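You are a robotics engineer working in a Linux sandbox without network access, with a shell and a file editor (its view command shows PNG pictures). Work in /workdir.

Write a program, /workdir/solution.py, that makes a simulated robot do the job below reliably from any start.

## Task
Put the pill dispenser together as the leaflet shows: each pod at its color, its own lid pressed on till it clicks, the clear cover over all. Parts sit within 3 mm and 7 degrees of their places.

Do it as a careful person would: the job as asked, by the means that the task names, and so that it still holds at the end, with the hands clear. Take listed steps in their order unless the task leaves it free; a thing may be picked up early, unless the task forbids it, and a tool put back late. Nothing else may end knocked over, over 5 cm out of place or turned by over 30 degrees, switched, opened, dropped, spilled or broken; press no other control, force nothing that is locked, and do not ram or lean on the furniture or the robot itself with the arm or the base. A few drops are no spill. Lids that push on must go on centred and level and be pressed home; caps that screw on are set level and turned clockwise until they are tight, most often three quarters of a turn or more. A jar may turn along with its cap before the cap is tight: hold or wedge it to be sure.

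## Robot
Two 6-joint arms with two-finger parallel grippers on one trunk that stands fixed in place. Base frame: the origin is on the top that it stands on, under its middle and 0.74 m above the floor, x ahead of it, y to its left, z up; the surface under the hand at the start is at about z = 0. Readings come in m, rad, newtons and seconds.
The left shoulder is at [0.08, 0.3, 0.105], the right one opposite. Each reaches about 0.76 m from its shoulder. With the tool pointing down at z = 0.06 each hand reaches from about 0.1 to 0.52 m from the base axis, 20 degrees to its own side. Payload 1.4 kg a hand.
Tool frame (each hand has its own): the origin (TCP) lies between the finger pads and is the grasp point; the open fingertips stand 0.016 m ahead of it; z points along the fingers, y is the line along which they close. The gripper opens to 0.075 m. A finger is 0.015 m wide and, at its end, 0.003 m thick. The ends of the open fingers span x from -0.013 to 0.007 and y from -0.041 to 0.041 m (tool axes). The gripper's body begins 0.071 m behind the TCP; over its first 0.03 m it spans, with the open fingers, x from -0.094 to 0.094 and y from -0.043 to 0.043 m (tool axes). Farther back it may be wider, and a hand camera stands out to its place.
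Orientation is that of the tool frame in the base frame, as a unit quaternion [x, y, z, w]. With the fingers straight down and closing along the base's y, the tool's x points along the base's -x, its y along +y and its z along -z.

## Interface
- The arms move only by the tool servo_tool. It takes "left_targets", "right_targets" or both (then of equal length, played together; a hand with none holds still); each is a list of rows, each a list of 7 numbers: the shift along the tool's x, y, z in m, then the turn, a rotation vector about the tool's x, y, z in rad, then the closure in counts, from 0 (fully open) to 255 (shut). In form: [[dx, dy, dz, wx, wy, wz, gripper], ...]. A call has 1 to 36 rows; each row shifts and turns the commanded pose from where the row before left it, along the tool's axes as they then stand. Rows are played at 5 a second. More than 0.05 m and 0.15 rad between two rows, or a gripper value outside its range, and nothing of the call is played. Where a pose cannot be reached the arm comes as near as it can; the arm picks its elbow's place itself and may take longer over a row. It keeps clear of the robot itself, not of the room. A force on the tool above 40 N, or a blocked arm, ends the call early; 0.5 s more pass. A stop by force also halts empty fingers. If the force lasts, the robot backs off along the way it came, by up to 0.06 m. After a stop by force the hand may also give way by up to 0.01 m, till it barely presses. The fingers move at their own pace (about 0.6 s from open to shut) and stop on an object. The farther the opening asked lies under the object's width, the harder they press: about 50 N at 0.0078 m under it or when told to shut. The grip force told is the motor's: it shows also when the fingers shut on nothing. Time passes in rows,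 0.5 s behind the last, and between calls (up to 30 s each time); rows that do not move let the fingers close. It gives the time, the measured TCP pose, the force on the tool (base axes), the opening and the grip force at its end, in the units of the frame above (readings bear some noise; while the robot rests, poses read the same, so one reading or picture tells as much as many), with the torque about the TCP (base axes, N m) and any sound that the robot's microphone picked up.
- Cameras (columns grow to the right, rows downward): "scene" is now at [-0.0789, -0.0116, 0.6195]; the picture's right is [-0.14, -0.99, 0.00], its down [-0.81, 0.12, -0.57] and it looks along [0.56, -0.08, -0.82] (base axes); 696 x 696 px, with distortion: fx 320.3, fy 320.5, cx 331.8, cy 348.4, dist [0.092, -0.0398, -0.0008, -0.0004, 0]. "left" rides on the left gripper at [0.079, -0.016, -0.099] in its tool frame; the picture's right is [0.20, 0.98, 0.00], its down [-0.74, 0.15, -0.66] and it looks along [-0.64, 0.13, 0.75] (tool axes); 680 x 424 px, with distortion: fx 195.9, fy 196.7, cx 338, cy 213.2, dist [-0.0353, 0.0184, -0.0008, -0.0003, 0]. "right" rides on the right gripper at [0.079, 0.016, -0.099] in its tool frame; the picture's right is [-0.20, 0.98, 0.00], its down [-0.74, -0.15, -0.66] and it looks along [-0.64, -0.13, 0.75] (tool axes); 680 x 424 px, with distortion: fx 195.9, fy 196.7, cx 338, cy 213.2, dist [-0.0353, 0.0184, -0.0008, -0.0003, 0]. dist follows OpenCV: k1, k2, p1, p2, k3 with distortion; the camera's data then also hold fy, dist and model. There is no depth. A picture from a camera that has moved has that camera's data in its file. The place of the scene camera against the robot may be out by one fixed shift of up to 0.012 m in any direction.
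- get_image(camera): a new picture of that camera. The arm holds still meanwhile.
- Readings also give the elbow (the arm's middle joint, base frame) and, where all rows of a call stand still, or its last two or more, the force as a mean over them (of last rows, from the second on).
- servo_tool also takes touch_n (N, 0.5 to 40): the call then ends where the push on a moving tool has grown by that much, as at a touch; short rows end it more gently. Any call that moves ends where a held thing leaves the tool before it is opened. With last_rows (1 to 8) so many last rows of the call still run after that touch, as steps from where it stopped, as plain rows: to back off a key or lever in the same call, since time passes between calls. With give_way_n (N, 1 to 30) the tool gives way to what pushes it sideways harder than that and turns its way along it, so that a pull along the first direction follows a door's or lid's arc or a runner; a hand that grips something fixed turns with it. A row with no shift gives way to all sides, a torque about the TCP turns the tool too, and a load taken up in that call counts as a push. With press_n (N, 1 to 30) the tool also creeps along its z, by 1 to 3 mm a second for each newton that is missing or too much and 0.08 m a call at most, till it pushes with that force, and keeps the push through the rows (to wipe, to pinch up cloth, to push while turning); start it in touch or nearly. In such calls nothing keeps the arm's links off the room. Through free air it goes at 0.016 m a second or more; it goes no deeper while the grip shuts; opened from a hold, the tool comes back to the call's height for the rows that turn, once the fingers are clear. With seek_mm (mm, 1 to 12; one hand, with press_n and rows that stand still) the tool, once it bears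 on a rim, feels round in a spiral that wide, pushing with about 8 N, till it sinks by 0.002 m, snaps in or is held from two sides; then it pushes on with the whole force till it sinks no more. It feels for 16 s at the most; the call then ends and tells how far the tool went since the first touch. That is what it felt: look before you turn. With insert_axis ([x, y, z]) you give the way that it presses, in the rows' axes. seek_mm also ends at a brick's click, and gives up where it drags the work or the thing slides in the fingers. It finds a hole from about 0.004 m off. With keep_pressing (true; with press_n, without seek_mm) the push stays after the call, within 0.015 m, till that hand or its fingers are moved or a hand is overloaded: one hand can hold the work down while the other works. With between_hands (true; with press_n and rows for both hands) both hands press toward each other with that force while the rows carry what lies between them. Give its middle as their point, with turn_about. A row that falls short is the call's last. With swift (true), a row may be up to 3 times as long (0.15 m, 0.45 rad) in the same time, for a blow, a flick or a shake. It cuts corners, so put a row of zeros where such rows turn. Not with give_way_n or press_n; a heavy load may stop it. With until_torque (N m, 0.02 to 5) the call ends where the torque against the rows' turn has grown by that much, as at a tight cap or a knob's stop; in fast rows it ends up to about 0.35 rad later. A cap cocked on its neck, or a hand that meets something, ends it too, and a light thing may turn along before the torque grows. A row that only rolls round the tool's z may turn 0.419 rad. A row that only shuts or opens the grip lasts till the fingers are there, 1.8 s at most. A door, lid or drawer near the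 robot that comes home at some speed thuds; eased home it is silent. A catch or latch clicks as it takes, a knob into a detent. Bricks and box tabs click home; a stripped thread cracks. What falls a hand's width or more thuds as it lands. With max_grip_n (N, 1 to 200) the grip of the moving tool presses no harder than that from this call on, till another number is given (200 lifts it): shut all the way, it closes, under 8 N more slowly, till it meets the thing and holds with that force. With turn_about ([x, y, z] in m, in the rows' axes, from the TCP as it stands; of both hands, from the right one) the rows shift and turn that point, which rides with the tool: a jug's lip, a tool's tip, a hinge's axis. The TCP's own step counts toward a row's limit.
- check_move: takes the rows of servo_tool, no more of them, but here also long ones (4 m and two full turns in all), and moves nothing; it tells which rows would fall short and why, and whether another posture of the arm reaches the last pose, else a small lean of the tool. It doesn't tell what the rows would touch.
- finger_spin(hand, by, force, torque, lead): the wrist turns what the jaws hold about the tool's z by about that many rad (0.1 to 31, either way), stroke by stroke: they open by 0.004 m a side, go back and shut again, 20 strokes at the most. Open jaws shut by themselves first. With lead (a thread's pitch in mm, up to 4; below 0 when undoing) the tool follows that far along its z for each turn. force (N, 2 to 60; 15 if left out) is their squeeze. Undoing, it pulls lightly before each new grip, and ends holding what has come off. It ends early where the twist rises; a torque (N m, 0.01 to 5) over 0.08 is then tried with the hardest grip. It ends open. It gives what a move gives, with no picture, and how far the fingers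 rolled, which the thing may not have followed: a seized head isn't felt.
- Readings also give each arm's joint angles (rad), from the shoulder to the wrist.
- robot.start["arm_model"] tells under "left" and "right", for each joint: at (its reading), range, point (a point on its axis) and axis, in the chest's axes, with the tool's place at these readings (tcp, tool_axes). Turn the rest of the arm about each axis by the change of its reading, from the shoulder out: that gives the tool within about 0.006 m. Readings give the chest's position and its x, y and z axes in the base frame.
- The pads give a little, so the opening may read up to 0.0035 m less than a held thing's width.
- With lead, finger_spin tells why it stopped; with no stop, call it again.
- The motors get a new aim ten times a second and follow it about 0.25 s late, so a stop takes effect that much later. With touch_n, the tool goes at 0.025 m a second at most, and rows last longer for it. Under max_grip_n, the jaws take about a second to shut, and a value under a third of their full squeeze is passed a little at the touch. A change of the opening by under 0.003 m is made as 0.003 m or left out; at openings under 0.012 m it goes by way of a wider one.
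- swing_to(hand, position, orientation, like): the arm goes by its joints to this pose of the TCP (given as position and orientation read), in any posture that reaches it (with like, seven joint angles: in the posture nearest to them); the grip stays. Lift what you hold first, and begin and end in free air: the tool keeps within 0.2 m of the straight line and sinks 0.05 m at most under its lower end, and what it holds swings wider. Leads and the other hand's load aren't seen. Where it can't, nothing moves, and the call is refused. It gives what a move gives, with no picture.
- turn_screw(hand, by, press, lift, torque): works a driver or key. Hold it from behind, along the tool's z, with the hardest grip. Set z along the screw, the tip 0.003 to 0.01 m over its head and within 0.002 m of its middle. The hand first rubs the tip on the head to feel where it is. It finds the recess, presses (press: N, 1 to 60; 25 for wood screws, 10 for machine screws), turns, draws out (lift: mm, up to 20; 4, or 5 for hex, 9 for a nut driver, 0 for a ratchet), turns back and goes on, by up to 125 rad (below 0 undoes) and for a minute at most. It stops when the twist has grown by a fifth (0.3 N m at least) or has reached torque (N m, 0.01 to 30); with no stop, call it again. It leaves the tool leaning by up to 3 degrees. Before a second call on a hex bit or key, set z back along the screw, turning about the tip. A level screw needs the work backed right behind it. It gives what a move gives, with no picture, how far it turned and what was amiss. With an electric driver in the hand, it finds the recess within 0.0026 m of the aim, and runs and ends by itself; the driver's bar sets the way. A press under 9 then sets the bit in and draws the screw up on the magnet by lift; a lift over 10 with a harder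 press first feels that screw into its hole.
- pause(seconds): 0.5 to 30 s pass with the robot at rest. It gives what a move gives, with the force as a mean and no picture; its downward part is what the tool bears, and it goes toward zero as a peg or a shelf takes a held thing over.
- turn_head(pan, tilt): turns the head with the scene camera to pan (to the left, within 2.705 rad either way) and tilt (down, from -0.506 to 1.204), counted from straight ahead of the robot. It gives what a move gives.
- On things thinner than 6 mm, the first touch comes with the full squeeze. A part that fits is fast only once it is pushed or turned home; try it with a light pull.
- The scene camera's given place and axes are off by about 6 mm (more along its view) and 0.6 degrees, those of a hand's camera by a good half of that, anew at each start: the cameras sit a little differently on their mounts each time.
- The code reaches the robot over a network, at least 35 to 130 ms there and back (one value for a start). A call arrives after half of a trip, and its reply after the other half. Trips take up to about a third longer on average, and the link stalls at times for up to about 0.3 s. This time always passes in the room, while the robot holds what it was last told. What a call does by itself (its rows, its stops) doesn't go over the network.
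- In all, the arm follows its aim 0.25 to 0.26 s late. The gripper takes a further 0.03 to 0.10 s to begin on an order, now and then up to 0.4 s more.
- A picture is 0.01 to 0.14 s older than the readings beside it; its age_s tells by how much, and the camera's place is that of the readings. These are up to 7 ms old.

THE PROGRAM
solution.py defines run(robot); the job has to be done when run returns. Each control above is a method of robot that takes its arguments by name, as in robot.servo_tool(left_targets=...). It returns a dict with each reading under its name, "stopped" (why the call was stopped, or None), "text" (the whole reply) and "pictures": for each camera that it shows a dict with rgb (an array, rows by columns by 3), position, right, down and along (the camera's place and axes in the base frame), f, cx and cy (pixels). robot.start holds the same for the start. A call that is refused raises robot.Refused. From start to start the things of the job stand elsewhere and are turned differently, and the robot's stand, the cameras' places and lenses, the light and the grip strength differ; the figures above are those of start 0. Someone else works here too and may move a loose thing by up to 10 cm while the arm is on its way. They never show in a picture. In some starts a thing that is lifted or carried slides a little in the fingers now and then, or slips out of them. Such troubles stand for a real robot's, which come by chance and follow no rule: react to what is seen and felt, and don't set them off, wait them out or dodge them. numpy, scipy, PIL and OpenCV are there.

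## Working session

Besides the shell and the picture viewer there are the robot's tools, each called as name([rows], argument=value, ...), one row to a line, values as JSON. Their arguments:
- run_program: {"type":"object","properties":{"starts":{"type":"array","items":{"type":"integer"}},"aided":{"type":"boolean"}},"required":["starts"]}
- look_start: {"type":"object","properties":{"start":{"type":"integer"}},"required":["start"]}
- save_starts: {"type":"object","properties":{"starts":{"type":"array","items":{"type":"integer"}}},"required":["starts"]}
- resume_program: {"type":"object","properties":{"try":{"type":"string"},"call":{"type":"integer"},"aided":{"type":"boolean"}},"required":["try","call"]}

Start 0 reads:
t: 0.0
left_position: [0.3993, 0.296, 0.1317]
left_orientation: [-0.005, 1.0, -0.005, 0.003]
left_ft_force: [-0.1, 0.3, -0.2]
left_ft_torque: [-0.04, -0.01, -0.02]
left_opening: 0.075
left_grip_force: 0.0
left_joint angles: [0.005, 0.433, 0.0, 1.267, 1.433, 1.56, 0.014]
left_elbow: [0.1909, 0.299, 0.3449]
right_position: [0.3994, -0.2967, 0.1308]
right_orientation: [0.005, 1.0, 0.003, 0.003]
right_ft_force: [-0.8, 0.8, 0.4]
right_ft_torque: [0.01, -0.02, 0.01]
right_opening: 0.075
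right_grip_force: 0.0
right_joint angles: [0.003, 0.431, 0.0, 1.272, 1.429, 1.564, 0.014]
right_elbow: [0.1912, -0.2991, 0.3449]
chest position: [-0.0, 0.0, 0.1051]
chest axes: [[1.0, 0.0, 0.0], [0.0, 1.0, 0.0], [0.0, 0.0, 1.0]]
head pan, tilt: [-0.143, 0.967]
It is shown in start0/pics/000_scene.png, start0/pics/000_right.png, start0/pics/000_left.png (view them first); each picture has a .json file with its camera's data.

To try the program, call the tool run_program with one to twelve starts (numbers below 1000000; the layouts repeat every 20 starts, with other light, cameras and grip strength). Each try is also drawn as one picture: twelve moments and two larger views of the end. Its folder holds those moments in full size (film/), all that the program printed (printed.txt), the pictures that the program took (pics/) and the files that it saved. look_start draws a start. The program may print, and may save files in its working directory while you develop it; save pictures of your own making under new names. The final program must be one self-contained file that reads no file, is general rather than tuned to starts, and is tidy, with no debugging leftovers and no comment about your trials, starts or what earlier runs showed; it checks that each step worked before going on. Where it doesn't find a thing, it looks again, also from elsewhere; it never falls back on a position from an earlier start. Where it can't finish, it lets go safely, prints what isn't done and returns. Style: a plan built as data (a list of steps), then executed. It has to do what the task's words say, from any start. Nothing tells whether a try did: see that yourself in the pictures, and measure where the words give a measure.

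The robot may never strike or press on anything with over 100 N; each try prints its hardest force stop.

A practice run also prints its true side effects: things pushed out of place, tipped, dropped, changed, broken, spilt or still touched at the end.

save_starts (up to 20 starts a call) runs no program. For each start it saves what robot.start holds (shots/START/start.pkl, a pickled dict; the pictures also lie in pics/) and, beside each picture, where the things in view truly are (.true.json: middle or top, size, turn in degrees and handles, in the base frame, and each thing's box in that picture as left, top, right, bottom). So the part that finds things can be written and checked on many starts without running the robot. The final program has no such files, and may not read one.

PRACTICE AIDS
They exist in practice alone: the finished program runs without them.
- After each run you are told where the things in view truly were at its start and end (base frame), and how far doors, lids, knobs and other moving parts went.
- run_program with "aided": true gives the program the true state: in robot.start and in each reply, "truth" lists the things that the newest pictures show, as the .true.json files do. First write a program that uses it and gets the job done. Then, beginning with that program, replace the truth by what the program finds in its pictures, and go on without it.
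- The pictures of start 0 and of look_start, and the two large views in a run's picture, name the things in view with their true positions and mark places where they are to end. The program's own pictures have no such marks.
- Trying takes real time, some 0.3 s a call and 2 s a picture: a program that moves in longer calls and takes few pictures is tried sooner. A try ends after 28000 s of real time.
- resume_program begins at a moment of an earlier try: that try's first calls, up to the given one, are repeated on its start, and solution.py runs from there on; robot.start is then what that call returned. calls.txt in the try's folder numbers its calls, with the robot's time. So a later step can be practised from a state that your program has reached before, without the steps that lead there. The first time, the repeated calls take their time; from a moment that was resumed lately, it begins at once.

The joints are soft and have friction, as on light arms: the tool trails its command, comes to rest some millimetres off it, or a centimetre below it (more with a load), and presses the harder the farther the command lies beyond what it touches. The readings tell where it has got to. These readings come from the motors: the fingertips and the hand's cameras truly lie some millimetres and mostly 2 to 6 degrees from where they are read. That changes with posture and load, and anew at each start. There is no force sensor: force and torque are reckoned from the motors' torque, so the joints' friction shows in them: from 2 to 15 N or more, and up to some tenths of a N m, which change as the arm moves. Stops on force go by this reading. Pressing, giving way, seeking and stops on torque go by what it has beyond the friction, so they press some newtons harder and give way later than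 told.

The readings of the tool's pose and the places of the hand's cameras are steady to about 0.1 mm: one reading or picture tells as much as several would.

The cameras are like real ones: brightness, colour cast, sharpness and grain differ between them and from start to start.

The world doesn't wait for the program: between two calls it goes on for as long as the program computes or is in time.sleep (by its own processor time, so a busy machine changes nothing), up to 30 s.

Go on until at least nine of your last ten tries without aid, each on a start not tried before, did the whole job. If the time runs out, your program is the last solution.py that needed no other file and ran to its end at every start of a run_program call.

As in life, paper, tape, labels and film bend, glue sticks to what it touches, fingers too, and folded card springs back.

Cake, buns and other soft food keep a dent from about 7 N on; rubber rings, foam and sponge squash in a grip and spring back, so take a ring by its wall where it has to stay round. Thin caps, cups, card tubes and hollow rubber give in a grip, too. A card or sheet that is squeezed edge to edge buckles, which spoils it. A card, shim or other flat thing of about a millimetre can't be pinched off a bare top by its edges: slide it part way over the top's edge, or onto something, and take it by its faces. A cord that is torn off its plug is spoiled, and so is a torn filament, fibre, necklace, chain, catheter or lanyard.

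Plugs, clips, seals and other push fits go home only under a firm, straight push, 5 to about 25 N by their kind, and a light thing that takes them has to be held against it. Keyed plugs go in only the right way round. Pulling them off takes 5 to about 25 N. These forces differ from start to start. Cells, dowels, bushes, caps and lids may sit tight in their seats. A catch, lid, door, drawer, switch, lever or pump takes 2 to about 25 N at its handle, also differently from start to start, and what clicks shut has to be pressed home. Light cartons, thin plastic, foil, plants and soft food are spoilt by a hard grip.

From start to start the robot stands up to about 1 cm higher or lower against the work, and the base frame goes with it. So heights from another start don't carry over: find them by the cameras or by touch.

```bash
cd /workdir; ls -laR . | head -50; cat start0/pics/*.json; nproc; python3 -c "import cv2, scipy, numpy; print(cv2.__version__, scipy.__version__, numpy.__version__)"
```

```text
.:
total 16
drwxr-xr-x  4 agent agent 4096 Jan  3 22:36 .
drwxr-xr-x 22 root  root  4096 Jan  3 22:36 ..
drwxr-xr-x  2 agent agent 4096 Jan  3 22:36 pics
drwxr-xr-x  3 agent agent 4096 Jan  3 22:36 start0

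./pics:
total 8
drwxr-xr-x 2 agent agent 4096 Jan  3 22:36 .
drwxr-xr-x 4 agent agent 4096 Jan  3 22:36 ..

./start0:
total 12
drwxr-xr-x 3 agent agent 4096 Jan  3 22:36 .
drwxr-xr-x 4 agent agent 4096 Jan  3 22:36 ..
drwxr-xr-x 2 agent agent 4096 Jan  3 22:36 pics

./start0/pics:
total 1416
drwxr-xr-x 2 agent agent   4096 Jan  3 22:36 .
drwxr-xr-x 3 agent agent   4096 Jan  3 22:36 ..
-rw-r--r-- 1 agent agent    279 Jan  1  1970 000_left.json
-rw-r--r-- 1 agent agent 409262 Jan  1  1970 000_left.png
-rw-r--r-- 1 agent agent    278 Jan  1  1970 000_right.json
-rw-r--r-- 1 agent agent 444212 Jan  1  1970 000_right.png
-rw-r--r-- 1 agent agent    280 Jan  1  1970 000_scene.json
-rw-r--r-- 1 agent agent 572260 Jan  1  1970 000_scene.png
{"position": [0.3201, 0.2806, 0.2293], "right": [-0.2119, 0.9772, -0.0119], "down": [0.7319, 0.1668, 0.6606], "along": [0.6475, 0.1313, -0.7507], "f": 195.9, "cx": 338.0, "cy": 213.2, "fy": 196.7, "dist": [-0.0353, 0.0184, -0.0008, -0.0003, 0], "model": "radial", "age_s": 0.118}{"position": [0.3189, -0.2789, 0.2292], "right": [0.212, 0.9773, 0.0082], "down": [0.7316, -0.1642, 0.6617], "along": [0.648, -0.1343, -0.7498], "f": 195.9, "cx": 338.0, "cy": 213.2, "fy": 196.7, "dist": [-0.0353, 0.0184, -0.0008, -0.0003, 0], "model": "radial", "age_s": 0.108}{"position": [-0.0789, -0.0116, 0.6195], "right": [-0.1418, -0.9899, 0.0], "down": [-0.8145, 0.1167, -0.5683], "along": [0.5625, -0.0806, -0.8229], "f": 320.3, "cx": 331.8, "cy": 348.4, "fy": 320.5, "dist": [0.092, -0.0398, -0.0008, -0.0004, 0], "model": "radial", "age_s": 0.124}2
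4.12.0 1.16.1 2.3.5
```

View /workdir/start0/pics/000_scene.png

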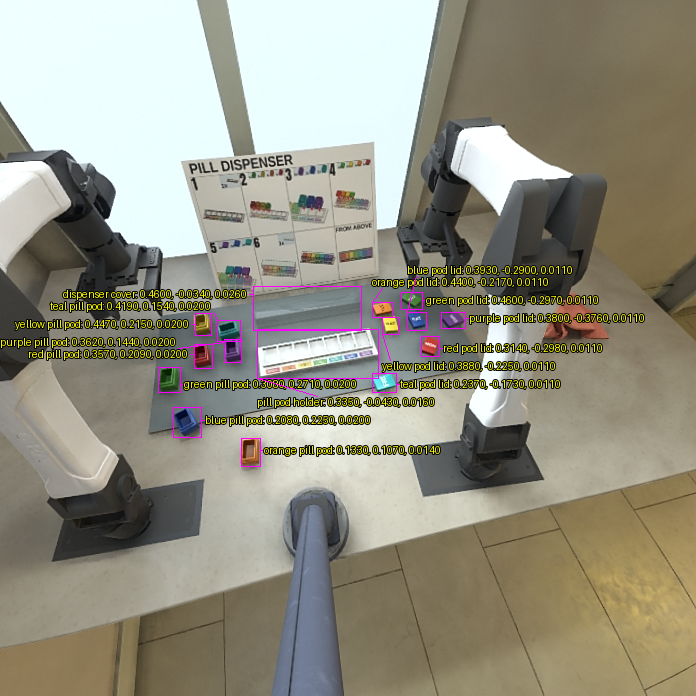

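View /workdir/start0/pics/000_right.png

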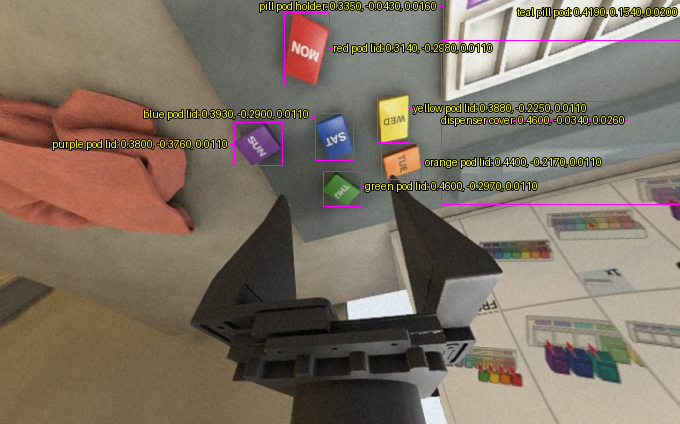

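View /workdir/start0/pics/000_left.png

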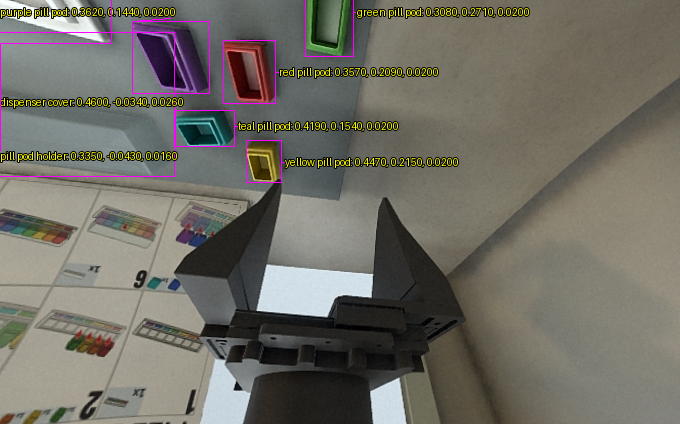

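save_starts(starts=[0,1,2,3,4,5,6,7,8,9,10,11,12,13,14,15,16,17,18,19])

```text
shots/0: start.pkl, pics/000_scene.true.json, pics/000_right.true.json, pics/000_left.true.json
shots/1: start.pkl, pics/000_scene.true.json, pics/000_right.true.json, pics/000_left.true.json
shots/2: start.pkl, pics/000_scene.true.json, pics/000_right.true.json, pics/000_left.true.json
shots/3: start.pkl, pics/000_scene.true.json, pics/000_right.true.json, pics/000_left.true.json
shots/4: start.pkl, pics/000_scene.true.json, pics/000_right.true.json, pics/000_left.true.json
shots/5: start.pkl, pics/000_scene.true.json, pics/000_right.true.json, pics/000_left.true.json
shots/6: start.pkl, pics/000_scene.true.json, pics/000_right.true.json, pics/000_left.true.json
shots/7: start.pkl, pics/000_scene.true.json, pics/000_right.true.json, pics/000_left.true.json
shots/8: start.pkl, pics/000_scene.true.json, pics/000_right.true.json, pics/000_left.true.json
shots/9: start.pkl, pics/000_scene.true.json, pics/000_right.true.json, pics/000_left.true.json
shots/10: start.pkl, pics/000_scene.true.json, pics/000_right.true.json, pics/000_left.true.json
shots/11: start.pkl, pics/000_scene.true.json, pics/000_right.true.json, pics/000_left.true.json
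shots/12: start.pkl, pics/000_scene.true.json, pics/000_right.true.json, pics/000_left.true.json
shots/13: start.pkl, pics/000_scene.true.json, pics/000_right.true.json, pics/000_left.true.json
shots/14: start.pkl, pics/000_scene.true.json, pics/000_right.true.json, pics/000_left.true.json
shots/15: start.pkl, pics/000_scene.true.json, pics/000_right.true.json, pics/000_left.true.json
shots/16: start.pkl, pics/000_scene.true.json, pics/000_right.true.json, pics/000_left.true.json
shots/17: start.pkl, pics/000_scene.true.json, pics/000_right.true.json, pics/000_left.true.json
shots/18: start.pkl, pics/000_scene.true.json, pics/000_right.true.json, pics/000_left.true.json
shots/19: start.pkl, pics/000_scene.true.json, pics/000_right.true.json, pics/000_left.true.json
```

look_start(start=1)

```text
t: 0.0
left_position: [0.399, 0.2968, 0.1329]
left_orientation: [-0.004, 1.0, -0.003, 0.004]
left_ft_force: [-1.2, 0.4, 0.0]
left_ft_torque: [-0.01, -0.03, 0.0]
left_opening: 0.075
left_grip_force: 0.1
left_joint angles: [0.003, 0.433, 0.0, 1.264, 1.438, 1.564, 0.012]
left_elbow: [0.191, 0.299, 0.345]
right_position: [0.3997, -0.297, 0.1307]
right_orientation: [0.003, 1.0, 0.004, 0.004]
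right_ft_force: [-0.7, -0.2, -1.8]
right_ft_torque: [-0.01, 0.0, 0.02]
right_opening: 0.075
right_grip_force: 0.0
right_joint angles: [0.003, 0.435, 0.0, 1.271, 1.429, 1.564, 0.01]
right_elbow: [0.191, -0.2991, 0.3448]
chest position: [-0.0, 0.0, 0.1047]
chest axes: [[1.0, 0.0, 0.0], [0.0, 1.0, 0.0], [0.0, 0.0, 1.0]]
head pan, tilt: [-0.079, 1.019]
pictures: runs/002_start1/pics/000_scene.png, runs/002_start1/pics/000_right.png, runs/002_start1/pics/000_left.png
```

```bash
cd /workdir; ls shots/0 shots/0/pics; cat shots/0/pics/000_scene.true.json; python3 -c "
import pickle
d=pickle.load(open('shots/0/start.pkl','rb'))
for k,v in d.items():
    if k=='pictures':
        for c,p in v.items(): print(c,{a:(b if a!='rgb' else b.shape) for a,b in p.items()})
    else: print(k,v)
"
```

```text
shots/0:
pics
start.pkl

shots/0/pics:
000_left.json
000_left.png
000_left.true.json
000_right.json
000_right.png
000_right.true.json
000_scene.json
000_scene.png
000_scene.true.json
{"time_s": 0.0, "things": [{"name": "red pill pod", "centre": [0.357, 0.209, 0.02], "size": [0.03, 0.042, 0.028], "yaw": -82.0, "tilt": 0, "foot_top_z": [0.006, 0.034], "box": [194, 344, 212, 368]}, {"name": "orange pill pod", "centre": [0.133, 0.107, 0.014], "size": [0.03, 0.042, 0.028], "yaw": 87.0, "tilt": 0, "foot_top_z": [0.0, 0.028], "box": [241, 438, 260, 466]}, {"name": "yellow pill pod", "centre": [0.447, 0.215, 0.02], "size": [0.03, 0.042, 0.028], "yaw": -83.0, "tilt": 0, "foot_top_z": [0.006, 0.034], "box": [195, 313, 211, 335]}, {"name": "green pill pod", "centre": [0.308, 0.271, 0.02], "size": [0.03, 0.042, 0.028], "yaw": -88.0, "tilt": 0, "foot_top_z": [0.006, 0.034], "box": [158, 367, 180, 392]}, {"name": "teal pill pod", "centre": [0.419, 0.154, 0.02], "size": [0.03, 0.042, 0.028], "yaw":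 -167.0, "tilt": 0, "foot_top_z": [0.006, 0.034], "box": [217, 320, 240, 341]}, {"name": "blue pill pod", "centre": [0.208, 0.225, 0.02], "size": [0.03, 0.042, 0.028], "yaw": -63.0, "tilt": 0, "foot_top_z": [0.006, 0.034], "box": [173, 407, 201, 437]}, {"name": "purple pill pod", "centre": [0.362, 0.144, 0.02], "size": [0.03, 0.042, 0.028], "yaw": -84.0, "tilt": 0, "foot_top_z": [0.006, 0.034], "box": [224, 339, 241, 362]}, {"name": "dispenser cover", "centre": [0.46, -0.034, 0.026], "size": [0.254, 0.056, 0.04], "yaw": -86.0, "tilt": 0, "foot_top_z": [0.006, 0.046], "box": [253, 286, 361, 330]}, {"name": "red pod lid", "centre": [0.314, -0.298, 0.011], "size": [0.03, 0.042, 0.011], "yaw": -122.0, "tilt": 0, "foot_top_z": [0.006, 0.017], "box": [421, 336, 439, 356]}, {"name": "orange pod lid", "centre": [0.44, -0.217, 0.011], "size": [0.03, 0.042, 0.011], "yaw": 7.0, "tilt": 0, "foot_top_z": [0.006, 0.017], "box": [372, 302, 392, 317]}, {"name": "yellow pod lid", "centre": [0.388, -0.225, 0.011], "size": [0.03, 0.042, 0.011], "yaw": -92.0, "tilt": 0, "foot_top_z": [0.006, 0.017], "box": [382, 317, 398, 334]}, {"name": "green pod lid", "centre": [0.46, -0.297, 0.011], "size": [0.03, 0.042, 0.011], "yaw": -51.0, "tilt": 0, "foot_top_z": [0.006, 0.017], "box": [401, 292, 422, 309]}, {"name": "teal pod lid", "centre": [0.237, -0.173, 0.011], "size": [0.03, 0.042, 0.011], "yaw": 8.0, "tilt": 0, "foot_top_z": [0.006, 0.017], "box": [372, 373, 396, 392]}, {"name": "blue pod lid", "centre": [0.393, -0.29, 0.011], "size": [0.03, 0.042, 0.011], "yaw": -83.0, "tilt": 0, "foot_top_z": [0.006, 0.017], "box": [407, 312, 426, 330]}, {"name": "purple pod lid", "centre": [0.38, -0.376, 0.011], "size": [0.03, 0.042, 0.011], "yaw": 15.0, "tilt": 0, "foot_top_z": [0.006, 0.017], "box": [441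, 312, 465, 328]}, {"name": "pill pod holder", "centre": [0.335, -0.043, 0.016], "size": [0.264, 0.077, 0.02], "yaw": -86.0, "tilt": 0, "foot_top_z": [0.006, 0.026], "box": [257, 329, 378, 378]}]}stopped None
text t: 0.0
left_position: [0.3993, 0.296, 0.1317]
left_orientation: [-0.005, 1.0, -0.005, 0.003]
left_ft_force: [-0.1, 0.3, -0.2]
left_ft_torque: [-0.04, -0.01, -0.02]
left_opening: 0.075
left_grip_force: 0.0
left_joint angles: [0.005, 0.433, 0.0, 1.267, 1.433, 1.56, 0.014]
left_elbow: [0.1909, 0.299, 0.3449]
right_position: [0.3994, -0.2967, 0.1308]
right_orientation: [0.005, 1.0, 0.003, 0.003]
right_ft_force: [-0.8, 0.8, 0.4]
right_ft_torque: [0.01, -0.02, 0.01]
right_opening: 0.075
right_grip_force: 0.0
right_joint angles: [0.003, 0.431, 0.0, 1.272, 1.429, 1.564, 0.014]
right_elbow: [0.1912, -0.2991, 0.3449]
chest position: [-0.0, 0.0, 0.1051]
chest axes: [[1.0, 0.0, 0.0], [0.0, 1.0, 0.0], [0.0, 0.0, 1.0]]
head pan, tilt: [-0.143, 0.967]
t 0.0
left_position [0.3993, 0.296, 0.1317]
left_orientation [-0.005, 1.0, -0.005, 0.003]
left_ft_force [-0.1, 0.3, -0.2]
left_ft_torque [-0.04, -0.01, -0.02]
left_opening 0.075
left_grip_force 0.0
left_joint angles [0.005, 0.433, 0.0, 1.267, 1.433, 1.56, 0.014]
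left_elbow [0.1909, 0.299, 0.3449]
right_position [0.3994, -0.2967, 0.1308]
right_orientation [0.005, 1.0, 0.003, 0.003]
right_ft_force [-0.8, 0.8, 0.4]
right_ft_torque [0.01, -0.02, 0.01]
right_opening 0.075
right_grip_force 0.0
right_joint angles [0.003, 0.431, 0.0, 1.272, 1.429, 1.564, 0.014]
right_elbow [0.1912, -0.2991, 0.3449]
chest position [-0.0, 0.0, 0.1051]
chest axes [[1.0, 0.0, 0.0], [0.0, 1.0, 0.0], [0.0, 0.0, 1.0]]
head pan, tilt [-0.143, 0.967]
scene {'position': array([-0.0789, -0.0116,  0.6195]), 'right': array([-0.1418, -0.9899,  0.    ]), 'down': array([-0.8145,  0.1167, -0.5683]), 'along': array([ 0.5625, -0.0806, -0.8229]), 'f': 320.3, 'cx': 331.8, 'cy': 348.4, 'fy': 320.5, 'dist': array([ 0.092 , -0.0398, -0.0008, -0.0004,  0.    ]), 'model': 'radial', 'age_s': 0.124, 'rgb': (696, 696, 3)}
right {'position': array([ 0.3189, -0.2789,  0.2292]), 'right': array([0.212 , 0.9773, 0.0082]), 'down': array([ 0.7316, -0.1642,  0.6617]), 'along': array([ 0.648 , -0.1343, -0.7498]), 'f': 195.9, 'cx': 338.0, 'cy': 213.2, 'fy': 196.7, 'dist': array([-0.0353,  0.0184, -0.0008, -0.0003,  0.    ]), 'model': 'radial', 'age_s': 0.108, 'rgb': (424, 680, 3)}
left {'position': array([0.3201, 0.2806, 0.2293]), 'right': array([-0.2119,  0.9772, -0.0119]), 'down': array([0.7319, 0.1668, 0.6606]), 'along': array([ 0.6475,  0.1313, -0.7507]), 'f': 195.9, 'cx': 338.0, 'cy': 213.2, 'fy': 196.7, 'dist': array([-0.0353,  0.0184, -0.0008, -0.0003,  0.    ]), 'model': 'radial', 'age_s': 0.118, 'rgb': (424, 680, 3)}
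arm_model {'left': {'at': [0.00541, 0.43371, 0.0, 1.26781, 1.43309, 1.56102, 0.01396], 'range': [[-2.58309, 3.01942], [-1.53589, 2.05949], [0.0, 0.0], [0.03491, 3.05433], [-1.53589, 1.53589], [0.03491, 3.10669], [-2.05949, 2.05949]], 'point': [[0.06, 0.3, -0.0409], [0.08, 0.2999, 0.0], [0.08, 0.2999, 0.0], [0.1909, 0.2993, 0.2396], [0.4417, 0.2979, 0.2672], [0.4817, 0.2978, 0.1934], [0.4424, 0.2976, 0.1579]], 'axis': [[0.0, 0.0, -1.0], [0.0053, 1.0, 0.0], [0.0, 0.0, 0.0], [0.0053, 1.0, 0.0], [0.0053, 1.0, 0.0], [1.0, -0.0053, 0.0071], [-0.0071, 0.0098, 0.9999]], 'slides': [False, False, False, False, False, False, False], 'tcp': [0.3994, 0.296, 0.0266], 'tool_axes': [[-0.9999, -0.0086, -0.007], [-0.0085, 0.9999, -0.0099], [0.0071, -0.0098, -0.9999]]}, 'right': {'at': [0.00384, 0.43197, 0.0, 1.27304, 1.42873, 1.56329, 0.01379], 'range': [[-2.58309, 3.01942], [-1.53589, 2.05949], [0.0, 0.0], [0.03491, 3.05433], [-1.53589, 1.53589], [0.03491, 3.10669], [-2.05949, 2.05949]], 'point': [[0.06, -0.3, -0.0409], [0.08, -0.2999, 0.0], [0.08, -0.2999, 0.0], [0.1905, -0.2995, 0.2398], [0.4413, -0.2985, 0.2665], [0.4814, -0.2984, 0.1928], [0.4422, -0.2983, 0.1572]], 'axis': [[0.0, 0.0, 1.0], [-0.0038, 1.0, 0.0], [0.0, 0.0, 0.0], [-0.0038, 1.0, 0.0], [-0.0038, 1.0, 0.0], [-1.0, -0.0038, -0.0078], [0.0077, 0.0076, -0.9999]], 'slides': [False, False, False, False, False, False, False], 'tcp': [0.3992, -0.2968, 0.0258], 'tool_axes': [[-0.9999, 0.01, -0.0077], [0.01, 0.9999, 0.0076], [0.0077, 0.0076, -0.9999]]}}
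```

View /workdir/runs/002_start1/pics/000_scene.png

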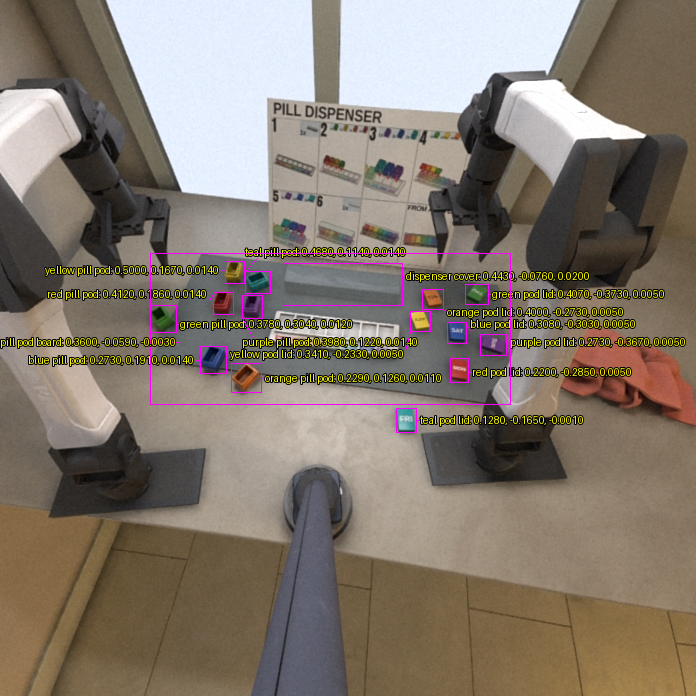

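```bash
cd /workdir; cat > survey.py <<'E'
import json,pickle,numpy as np,cv2
for s in range(20):
    d=pickle.load(open(f'shots/{s}/start.pkl','rb'))
    th={}
    for c in('scene','left','right'):
        for t in json.load(open(f'shots/{s}/pics/000_{c}.true.json'))['things']: th[t['name']]=t
    p=d['pictures']
    print('==',s,d['head pan, tilt'],p['scene']['position'],p['scene']['f'],p['scene']['rgb'].shape,p['left']['f'],p['left']['rgb'].shape,d['chest position'])
    for n,t in th.items(): print('   ',n,t['centre'],t['size'] if 'pod' not in n or 'board' in n or 'holder' in n else '',t['yaw'],t['tilt'],t['foot_top_z'],{k:v for k,v in t.items() if k not in('name','centre','size','yaw','tilt','foot_top_z','box')} or '')
E
python3 survey.py | cut -c1-150 | head -120
python3 - <<'E'
import pickle,numpy as np,cv2
ims=[]
for s in range(20):
    d=pickle.load(open(f'/workdir/shots/{s}/start.pkl','rb'))
    im=d['pictures']['scene']['rgb'][80:500,60:620].copy()
    cv2.putText(im,str(s),(5,25),0,0.8,(255,0,0),2)
    ims.append(im)
import os
os.makedirs('/workdir/v',exist_ok=True)
for k in range(0,20,9):
    x=ims[k:k+9]; x+= [x[0]*0]*(9-len(x))
    cv2.imwrite(f'/workdir/v/all{k}.png',np.vstack([np.hstack(x[i:i+3]) for i in (0,3,6)])[:,:,::-1])
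E
```

```text
== 0 [-0.143, 0.967] [-0.0789 -0.0116  0.6195] 320.3 (696, 696, 3) 195.9 (424, 680, 3) [-0.0, 0.0, 0.1051]
    red pill pod [0.357, 0.209, 0.02]  -82.0 0 [0.006, 0.034] 
    orange pill pod [0.133, 0.107, 0.014]  87.0 0 [0.0, 0.028] 
    yellow pill pod [0.447, 0.215, 0.02]  -83.0 0 [0.006, 0.034] 
    green pill pod [0.308, 0.271, 0.02]  -88.0 0 [0.006, 0.034] 
    teal pill pod [0.419, 0.154, 0.02]  -167.0 0 [0.006, 0.034] 
    blue pill pod [0.208, 0.225, 0.02]  -63.0 0 [0.006, 0.034] 
    purple pill pod [0.362, 0.144, 0.02]  -84.0 0 [0.006, 0.034] 
    dispenser cover [0.46, -0.034, 0.026] [0.254, 0.056, 0.04] -86.0 0 [0.006, 0.046] 
    red pod lid [0.314, -0.298, 0.011]  -122.0 0 [0.006, 0.017] 
    orange pod lid [0.44, -0.217, 0.011]  7.0 0 [0.006, 0.017] 
    yellow pod lid [0.388, -0.225, 0.011]  -92.0 0 [0.006, 0.017] 
    green pod lid [0.46, -0.297, 0.011]  -51.0 0 [0.006, 0.017] 
    teal pod lid [0.237, -0.173, 0.011]  8.0 0 [0.006, 0.017] 
    blue pod lid [0.393, -0.29, 0.011]  -83.0 0 [0.006, 0.017] 
    purple pod lid [0.38, -0.376, 0.011]  15.0 0 [0.006, 0.017] 
    pill pod holder [0.335, -0.043, 0.016] [0.264, 0.077, 0.02] -86.0 0 [0.006, 0.026] 
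== 1 [-0.079, 1.019] [-0.0824 -0.0061  0.6151] 351.3 (696, 696, 3) 195.9 (424, 680, 3) [-0.0, 0.0, 0.1047]
    red pill pod [0.412, 0.186, 0.014]  -98.0 0 [0.0, 0.028] 
    orange pill pod [0.229, 0.126, 0.011]  -133.0 9 [-0.006, 0.029] 
    yellow pill pod [0.5, 0.167, 0.014]  -99.0 0 [0.0, 0.028] 
    green pill pod [0.378, 0.304, 0.012]  -56.0 11 [-0.007, 0.031] 
    teal pill pod [0.468, 0.114, 0.014]  27.0 0 [0.0, 0.028] 
    blue pill pod [0.273, 0.191, 0.014]  70.0 0 [0.0, 0.028] 
    purple pill pod [0.398, 0.122, 0.014]  -100.0 0 [0.0, 0.028] 
    dispenser cover [0.443, -0.076, 0.02] [0.254, 0.056, 0.04] -102.0 0 [0.0, 0.04] 
    red pod lid [0.22, -0.285, 0.005]  -105.0 0 [0.0, 0.011] 
    orange pod lid [0.4, -0.273, 0.005]  -83.0 0 [0.0, 0.011] 
    yellow pod lid [0.341, -0.233, 0.005]  97.0 0 [0.0, 0.011] 
    green pod lid [0.407, -0.373, 0.005]  49.0 0 [0.0, 0.011] 
    teal pod lid [0.128, -0.165, -0.001]  -93.0 0 [-0.006, 0.005] 
    blue pod lid [0.308, -0.303, 0.005]  -99.0 0 [0.0, 0.011] 
    purple pod lid [0.273, -0.367, 0.005]  152.0 0 [0.0, 0.011] 
    pill pod board [0.36, -0.059, -0.003] [0.7, 0.3, 0.006] -102.0 0 [-0.006, 0.0] 
== 2 [-0.15, 1.021] [-0.0831 -0.0116  0.6152] 319.5 (696, 696, 3) 195.9 (424, 680, 3) [0.0001, 0.0001, 0.1051]
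    red pill pod [0.32, 0.212, 0.013]  50.0 0 [-0.001, 0.027] 
    orange pill pod [0.189, 0.034, 0.013]  35.0 0 [-0.001, 0.027] 
    yellow pill pod [0.392, 0.203, 0.013]  -75.0 0 [-0.001, 0.027] 
    green pill pod [0.246, 0.237, 0.013]  -80.0 0 [-0.001, 0.027] 
    teal pill pod [0.422, 0.136, 0.013]  -139.0 0 [-0.001, 0.027] 
    blue pill pod [0.194, 0.161, 0.013]  -161.0 0 [-0.001, 0.027] 
    purple pill pod [0.318, 0.12, 0.013]  -76.0 0 [-0.001, 0.027] 
    dispenser cover [0.441, -0.042, 0.019] [0.254, 0.056, 0.04] -78.0 0 [-0.001, 0.039] 
    red pod lid [0.324, -0.324, 0.004]  -81.0 0 [-0.001, 0.01] 
    orange pod lid [0.486, -0.222, 0.004]  -73.0 0 [-0.001, 0.01] 
    yellow pod lid [0.398, -0.241, 0.004]  -84.0 0 [-0.001, 0.01] 
    green pod lid [0.525, -0.284, 0.004]  -12.0 0 [-0.001, 0.01] 
    teal pod lid [0.26, -0.285, 0.004]  132.0 0 [-0.001, 0.01] 
    blue pod lid [0.404, -0.323, 0.004]  -148.0 0 [-0.001, 0.01] 
    purple pod lid [0.367, -0.414, 0.004]  126.0 0 [-0.001, 0.01] 
    pill pod holder [0.318, -0.069, 0.009] [0.264, 0.077, 0.02] -78.0 0 [-0.001, 0.019] 
== 3 [-0.22, 1.038] [-0.0855 -0.0167  0.6138] 355.6 (696, 696, 3) 195.9 (424, 680, 3) [-0.0, 0.0, 0.1049]
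    red pill pod [0.367, 0.121, 0.012]  -125.0 0 [-0.002, 0.026] 
    orange pill pod [0.17, 0.009, 0.006]  -26.0 0 [-0.008, 0.02] 
    yellow pill pod [0.455, 0.161, 0.012]  -71.0 0 [-0.002, 0.026] 
    green pill pod [0.338, 0.197, 0.012]  -95.0 0 [-0.002, 0.026] 
    teal pill pod [0.481, 0.077, 0.012]  -34.0 0 [-0.002, 0.026] 
    blue pill pod [0.26, 0.149, 0.012]  114.0 0 [-0.002, 0.026] 
    purple pill pod [0.377, 0.065, 0.012]  -91.0 0 [-0.002, 0.026] 
    dispenser cover [0.47, -0.099, 0.018] [0.254, 0.056, 0.04] -107.0 0 [-0.002, 0.038] 
    red pod lid [0.28, -0.363, 0.003]  145.0 0 [-0.002, 0.009] 
    orange pod lid [0.451, -0.284, 0.003]  73.0 0 [-0.002, 0.009] 
    yellow pod lid [0.348, -0.308, 0.003]  76.0 0 [-0.002, 0.009] 
    green pod lid [0.438, -0.407, 0.003]  -28.0 0 [-0.002, 0.009] 
    teal pod lid [0.21, -0.224, 0.003]  -27.0 15 [-0.008, 0.014] 
    blue pod lid [0.355, -0.369, 0.003]  -90.0 0 [-0.002, 0.009] 
    purple pod lid [0.318, -0.442, 0.003]  80.0 0 [-0.002, 0.009] 
    pill pod board [0.368, -0.12, -0.005] [0.7, 0.3, 0.006] -93.0 0 [-0.008, -0.002] 
== 4 [-0.197, 0.895] [-0.0748 -0.0169  0.6254] 320.3 (696, 696, 3) 195.9 (424, 680, 3) [0.0, -0.0, 0.105]
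    red pill pod [0.331, 0.157, 0.011]  101.0 0 [-0.003, 0.025] 
    orange pill pod [0.242, 0.047, 0.011]  -77.0 0 [-0.003, 0.025] 
    yellow pill pod [0.418, 0.196, 0.011]  35.0 0 [-0.003, 0.025] 
    green pill pod [0.244, 0.229, 0.011]  -2.0 0 [-0.003, 0.025] 
    teal pill pod [0.428, 0.063, 0.011]  132.0 0 [-0.003, 0.025] 
    blue pill pod [0.156, 0.08, 0.008]  -148.0 9 [-0.009, 0.026] 
    purple pill pod [0.327, 0.073, 0.011]  -83.0 0 [-0.003, 0.025] 
    dispenser cover [0.429, -0.103, 0.017] [0.254, 0.056, 0.04] -85.0 0 [-0.003, 0.037] 
    red pod lid [0.278, -0.368, 0.003]  -88.0 0 [-0.003, 0.008] 
    orange pod lid [0.451, -0.286, 0.003]  -80.0 0 [-0.003, 0.008] 
    yellow pod lid [0.362, -0.295, 0.003]  -91.0 0 [-0.003, 0.008] 
    green pod lid [0.426, -0.38, 0.003]  -177.0 0 [-0.003, 0.008] 
    teal pod lid [0.191, -0.221, 0.0]  -11.0 11 [-0.009, 0.009] 
    blue pod lid [0.37, -0.38, 0.003]  30.0 0 [-0.003, 0.008] 
    purple pod lid [0.343, -0.468, 0.002]  120.0 13 [-0.009, 0.012] 
    pill pod board [0.344, -0.111, -0.006] [0.7, 0.3, 0.006] -85.0 0 [-0.009, -0.003] 
== 5 [0.148, 1.009] [-0.0823  0.0117  0.616 ] 319.2 (696, 696, 3) 195.9 (424, 680, 3) [-0.0002, 0.0002, 0.105]
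    red pill pod [0.33, 0.261, 0.011]  96.0 0 [-0.003, 0.025] 
    orange pill pod [0.097, 0.073, 0.005]  11.0 0 [-0.009, 0.019] 
    yellow pill pod [0.383, 0.311, 0.011]  130.0 0 [-0.003, 0.025] 
    green pill pod [0.272, 0.34, 0.011]  -109.0 0 [-0.003, 0.025] 
    teal pill pod [0.418, 0.213, 0.011]  -71.0 0 [-0.003, 0.025] 
    blue pill pod [0.196, 0.215, 0.011]  -174.0 0 [-0.003, 0.025] 
    purple pill pod [0.33, 0.192, 0.011]  -75.0 0 [-0.003, 0.025] 
    dispenser cover [0.455, 0.032, 0.017] [0.254, 0.056, 0.04] -77.0 0 [-0.003, 0.037] 
    red pod lid [0.342, -0.252, 0.003]  -80.0 0 [-0.003, 0.008] 
    orange pod lid [0.511, -0.172, 0.003]  85.0 0 [-0.003, 0.008] 
    yellow pod lid [0.428, -0.167, 0.003]  -29.0 0 [-0.003, 0.008] 
    green pod lid [0.522, -0.234, 0.003]  -164.0 0 [-0.003, 0.008] 
    teal pod lid [0.238, -0.206, -0.003]  8.0 0 [-0.009, 0.002] 
    blue pod lid [0.43, -0.231, 0.003]  -74.0 0 [-0.003, 0.008] 
    purple pod lid [0.401, -0.305, 0.003]  -82.0 0 [-0.003, 0.008] Traceback (most recent call last):
  File "/workdir/survey.py", line 9, in <module>
    for n,t in th.items(): print('   ',n,t['centre'],t['size'] if 'pod' not in n or 'board' in n or 'holder' in n else '',t['yaw'],t['tilt'],t['foot_top_z'],{k:v for k,v in t.items() if k not in('name','centre','size','yaw','tilt','foot_top_z','box')} or '')
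                                                     ~^^^^^^^^
KeyError: 'size'
```

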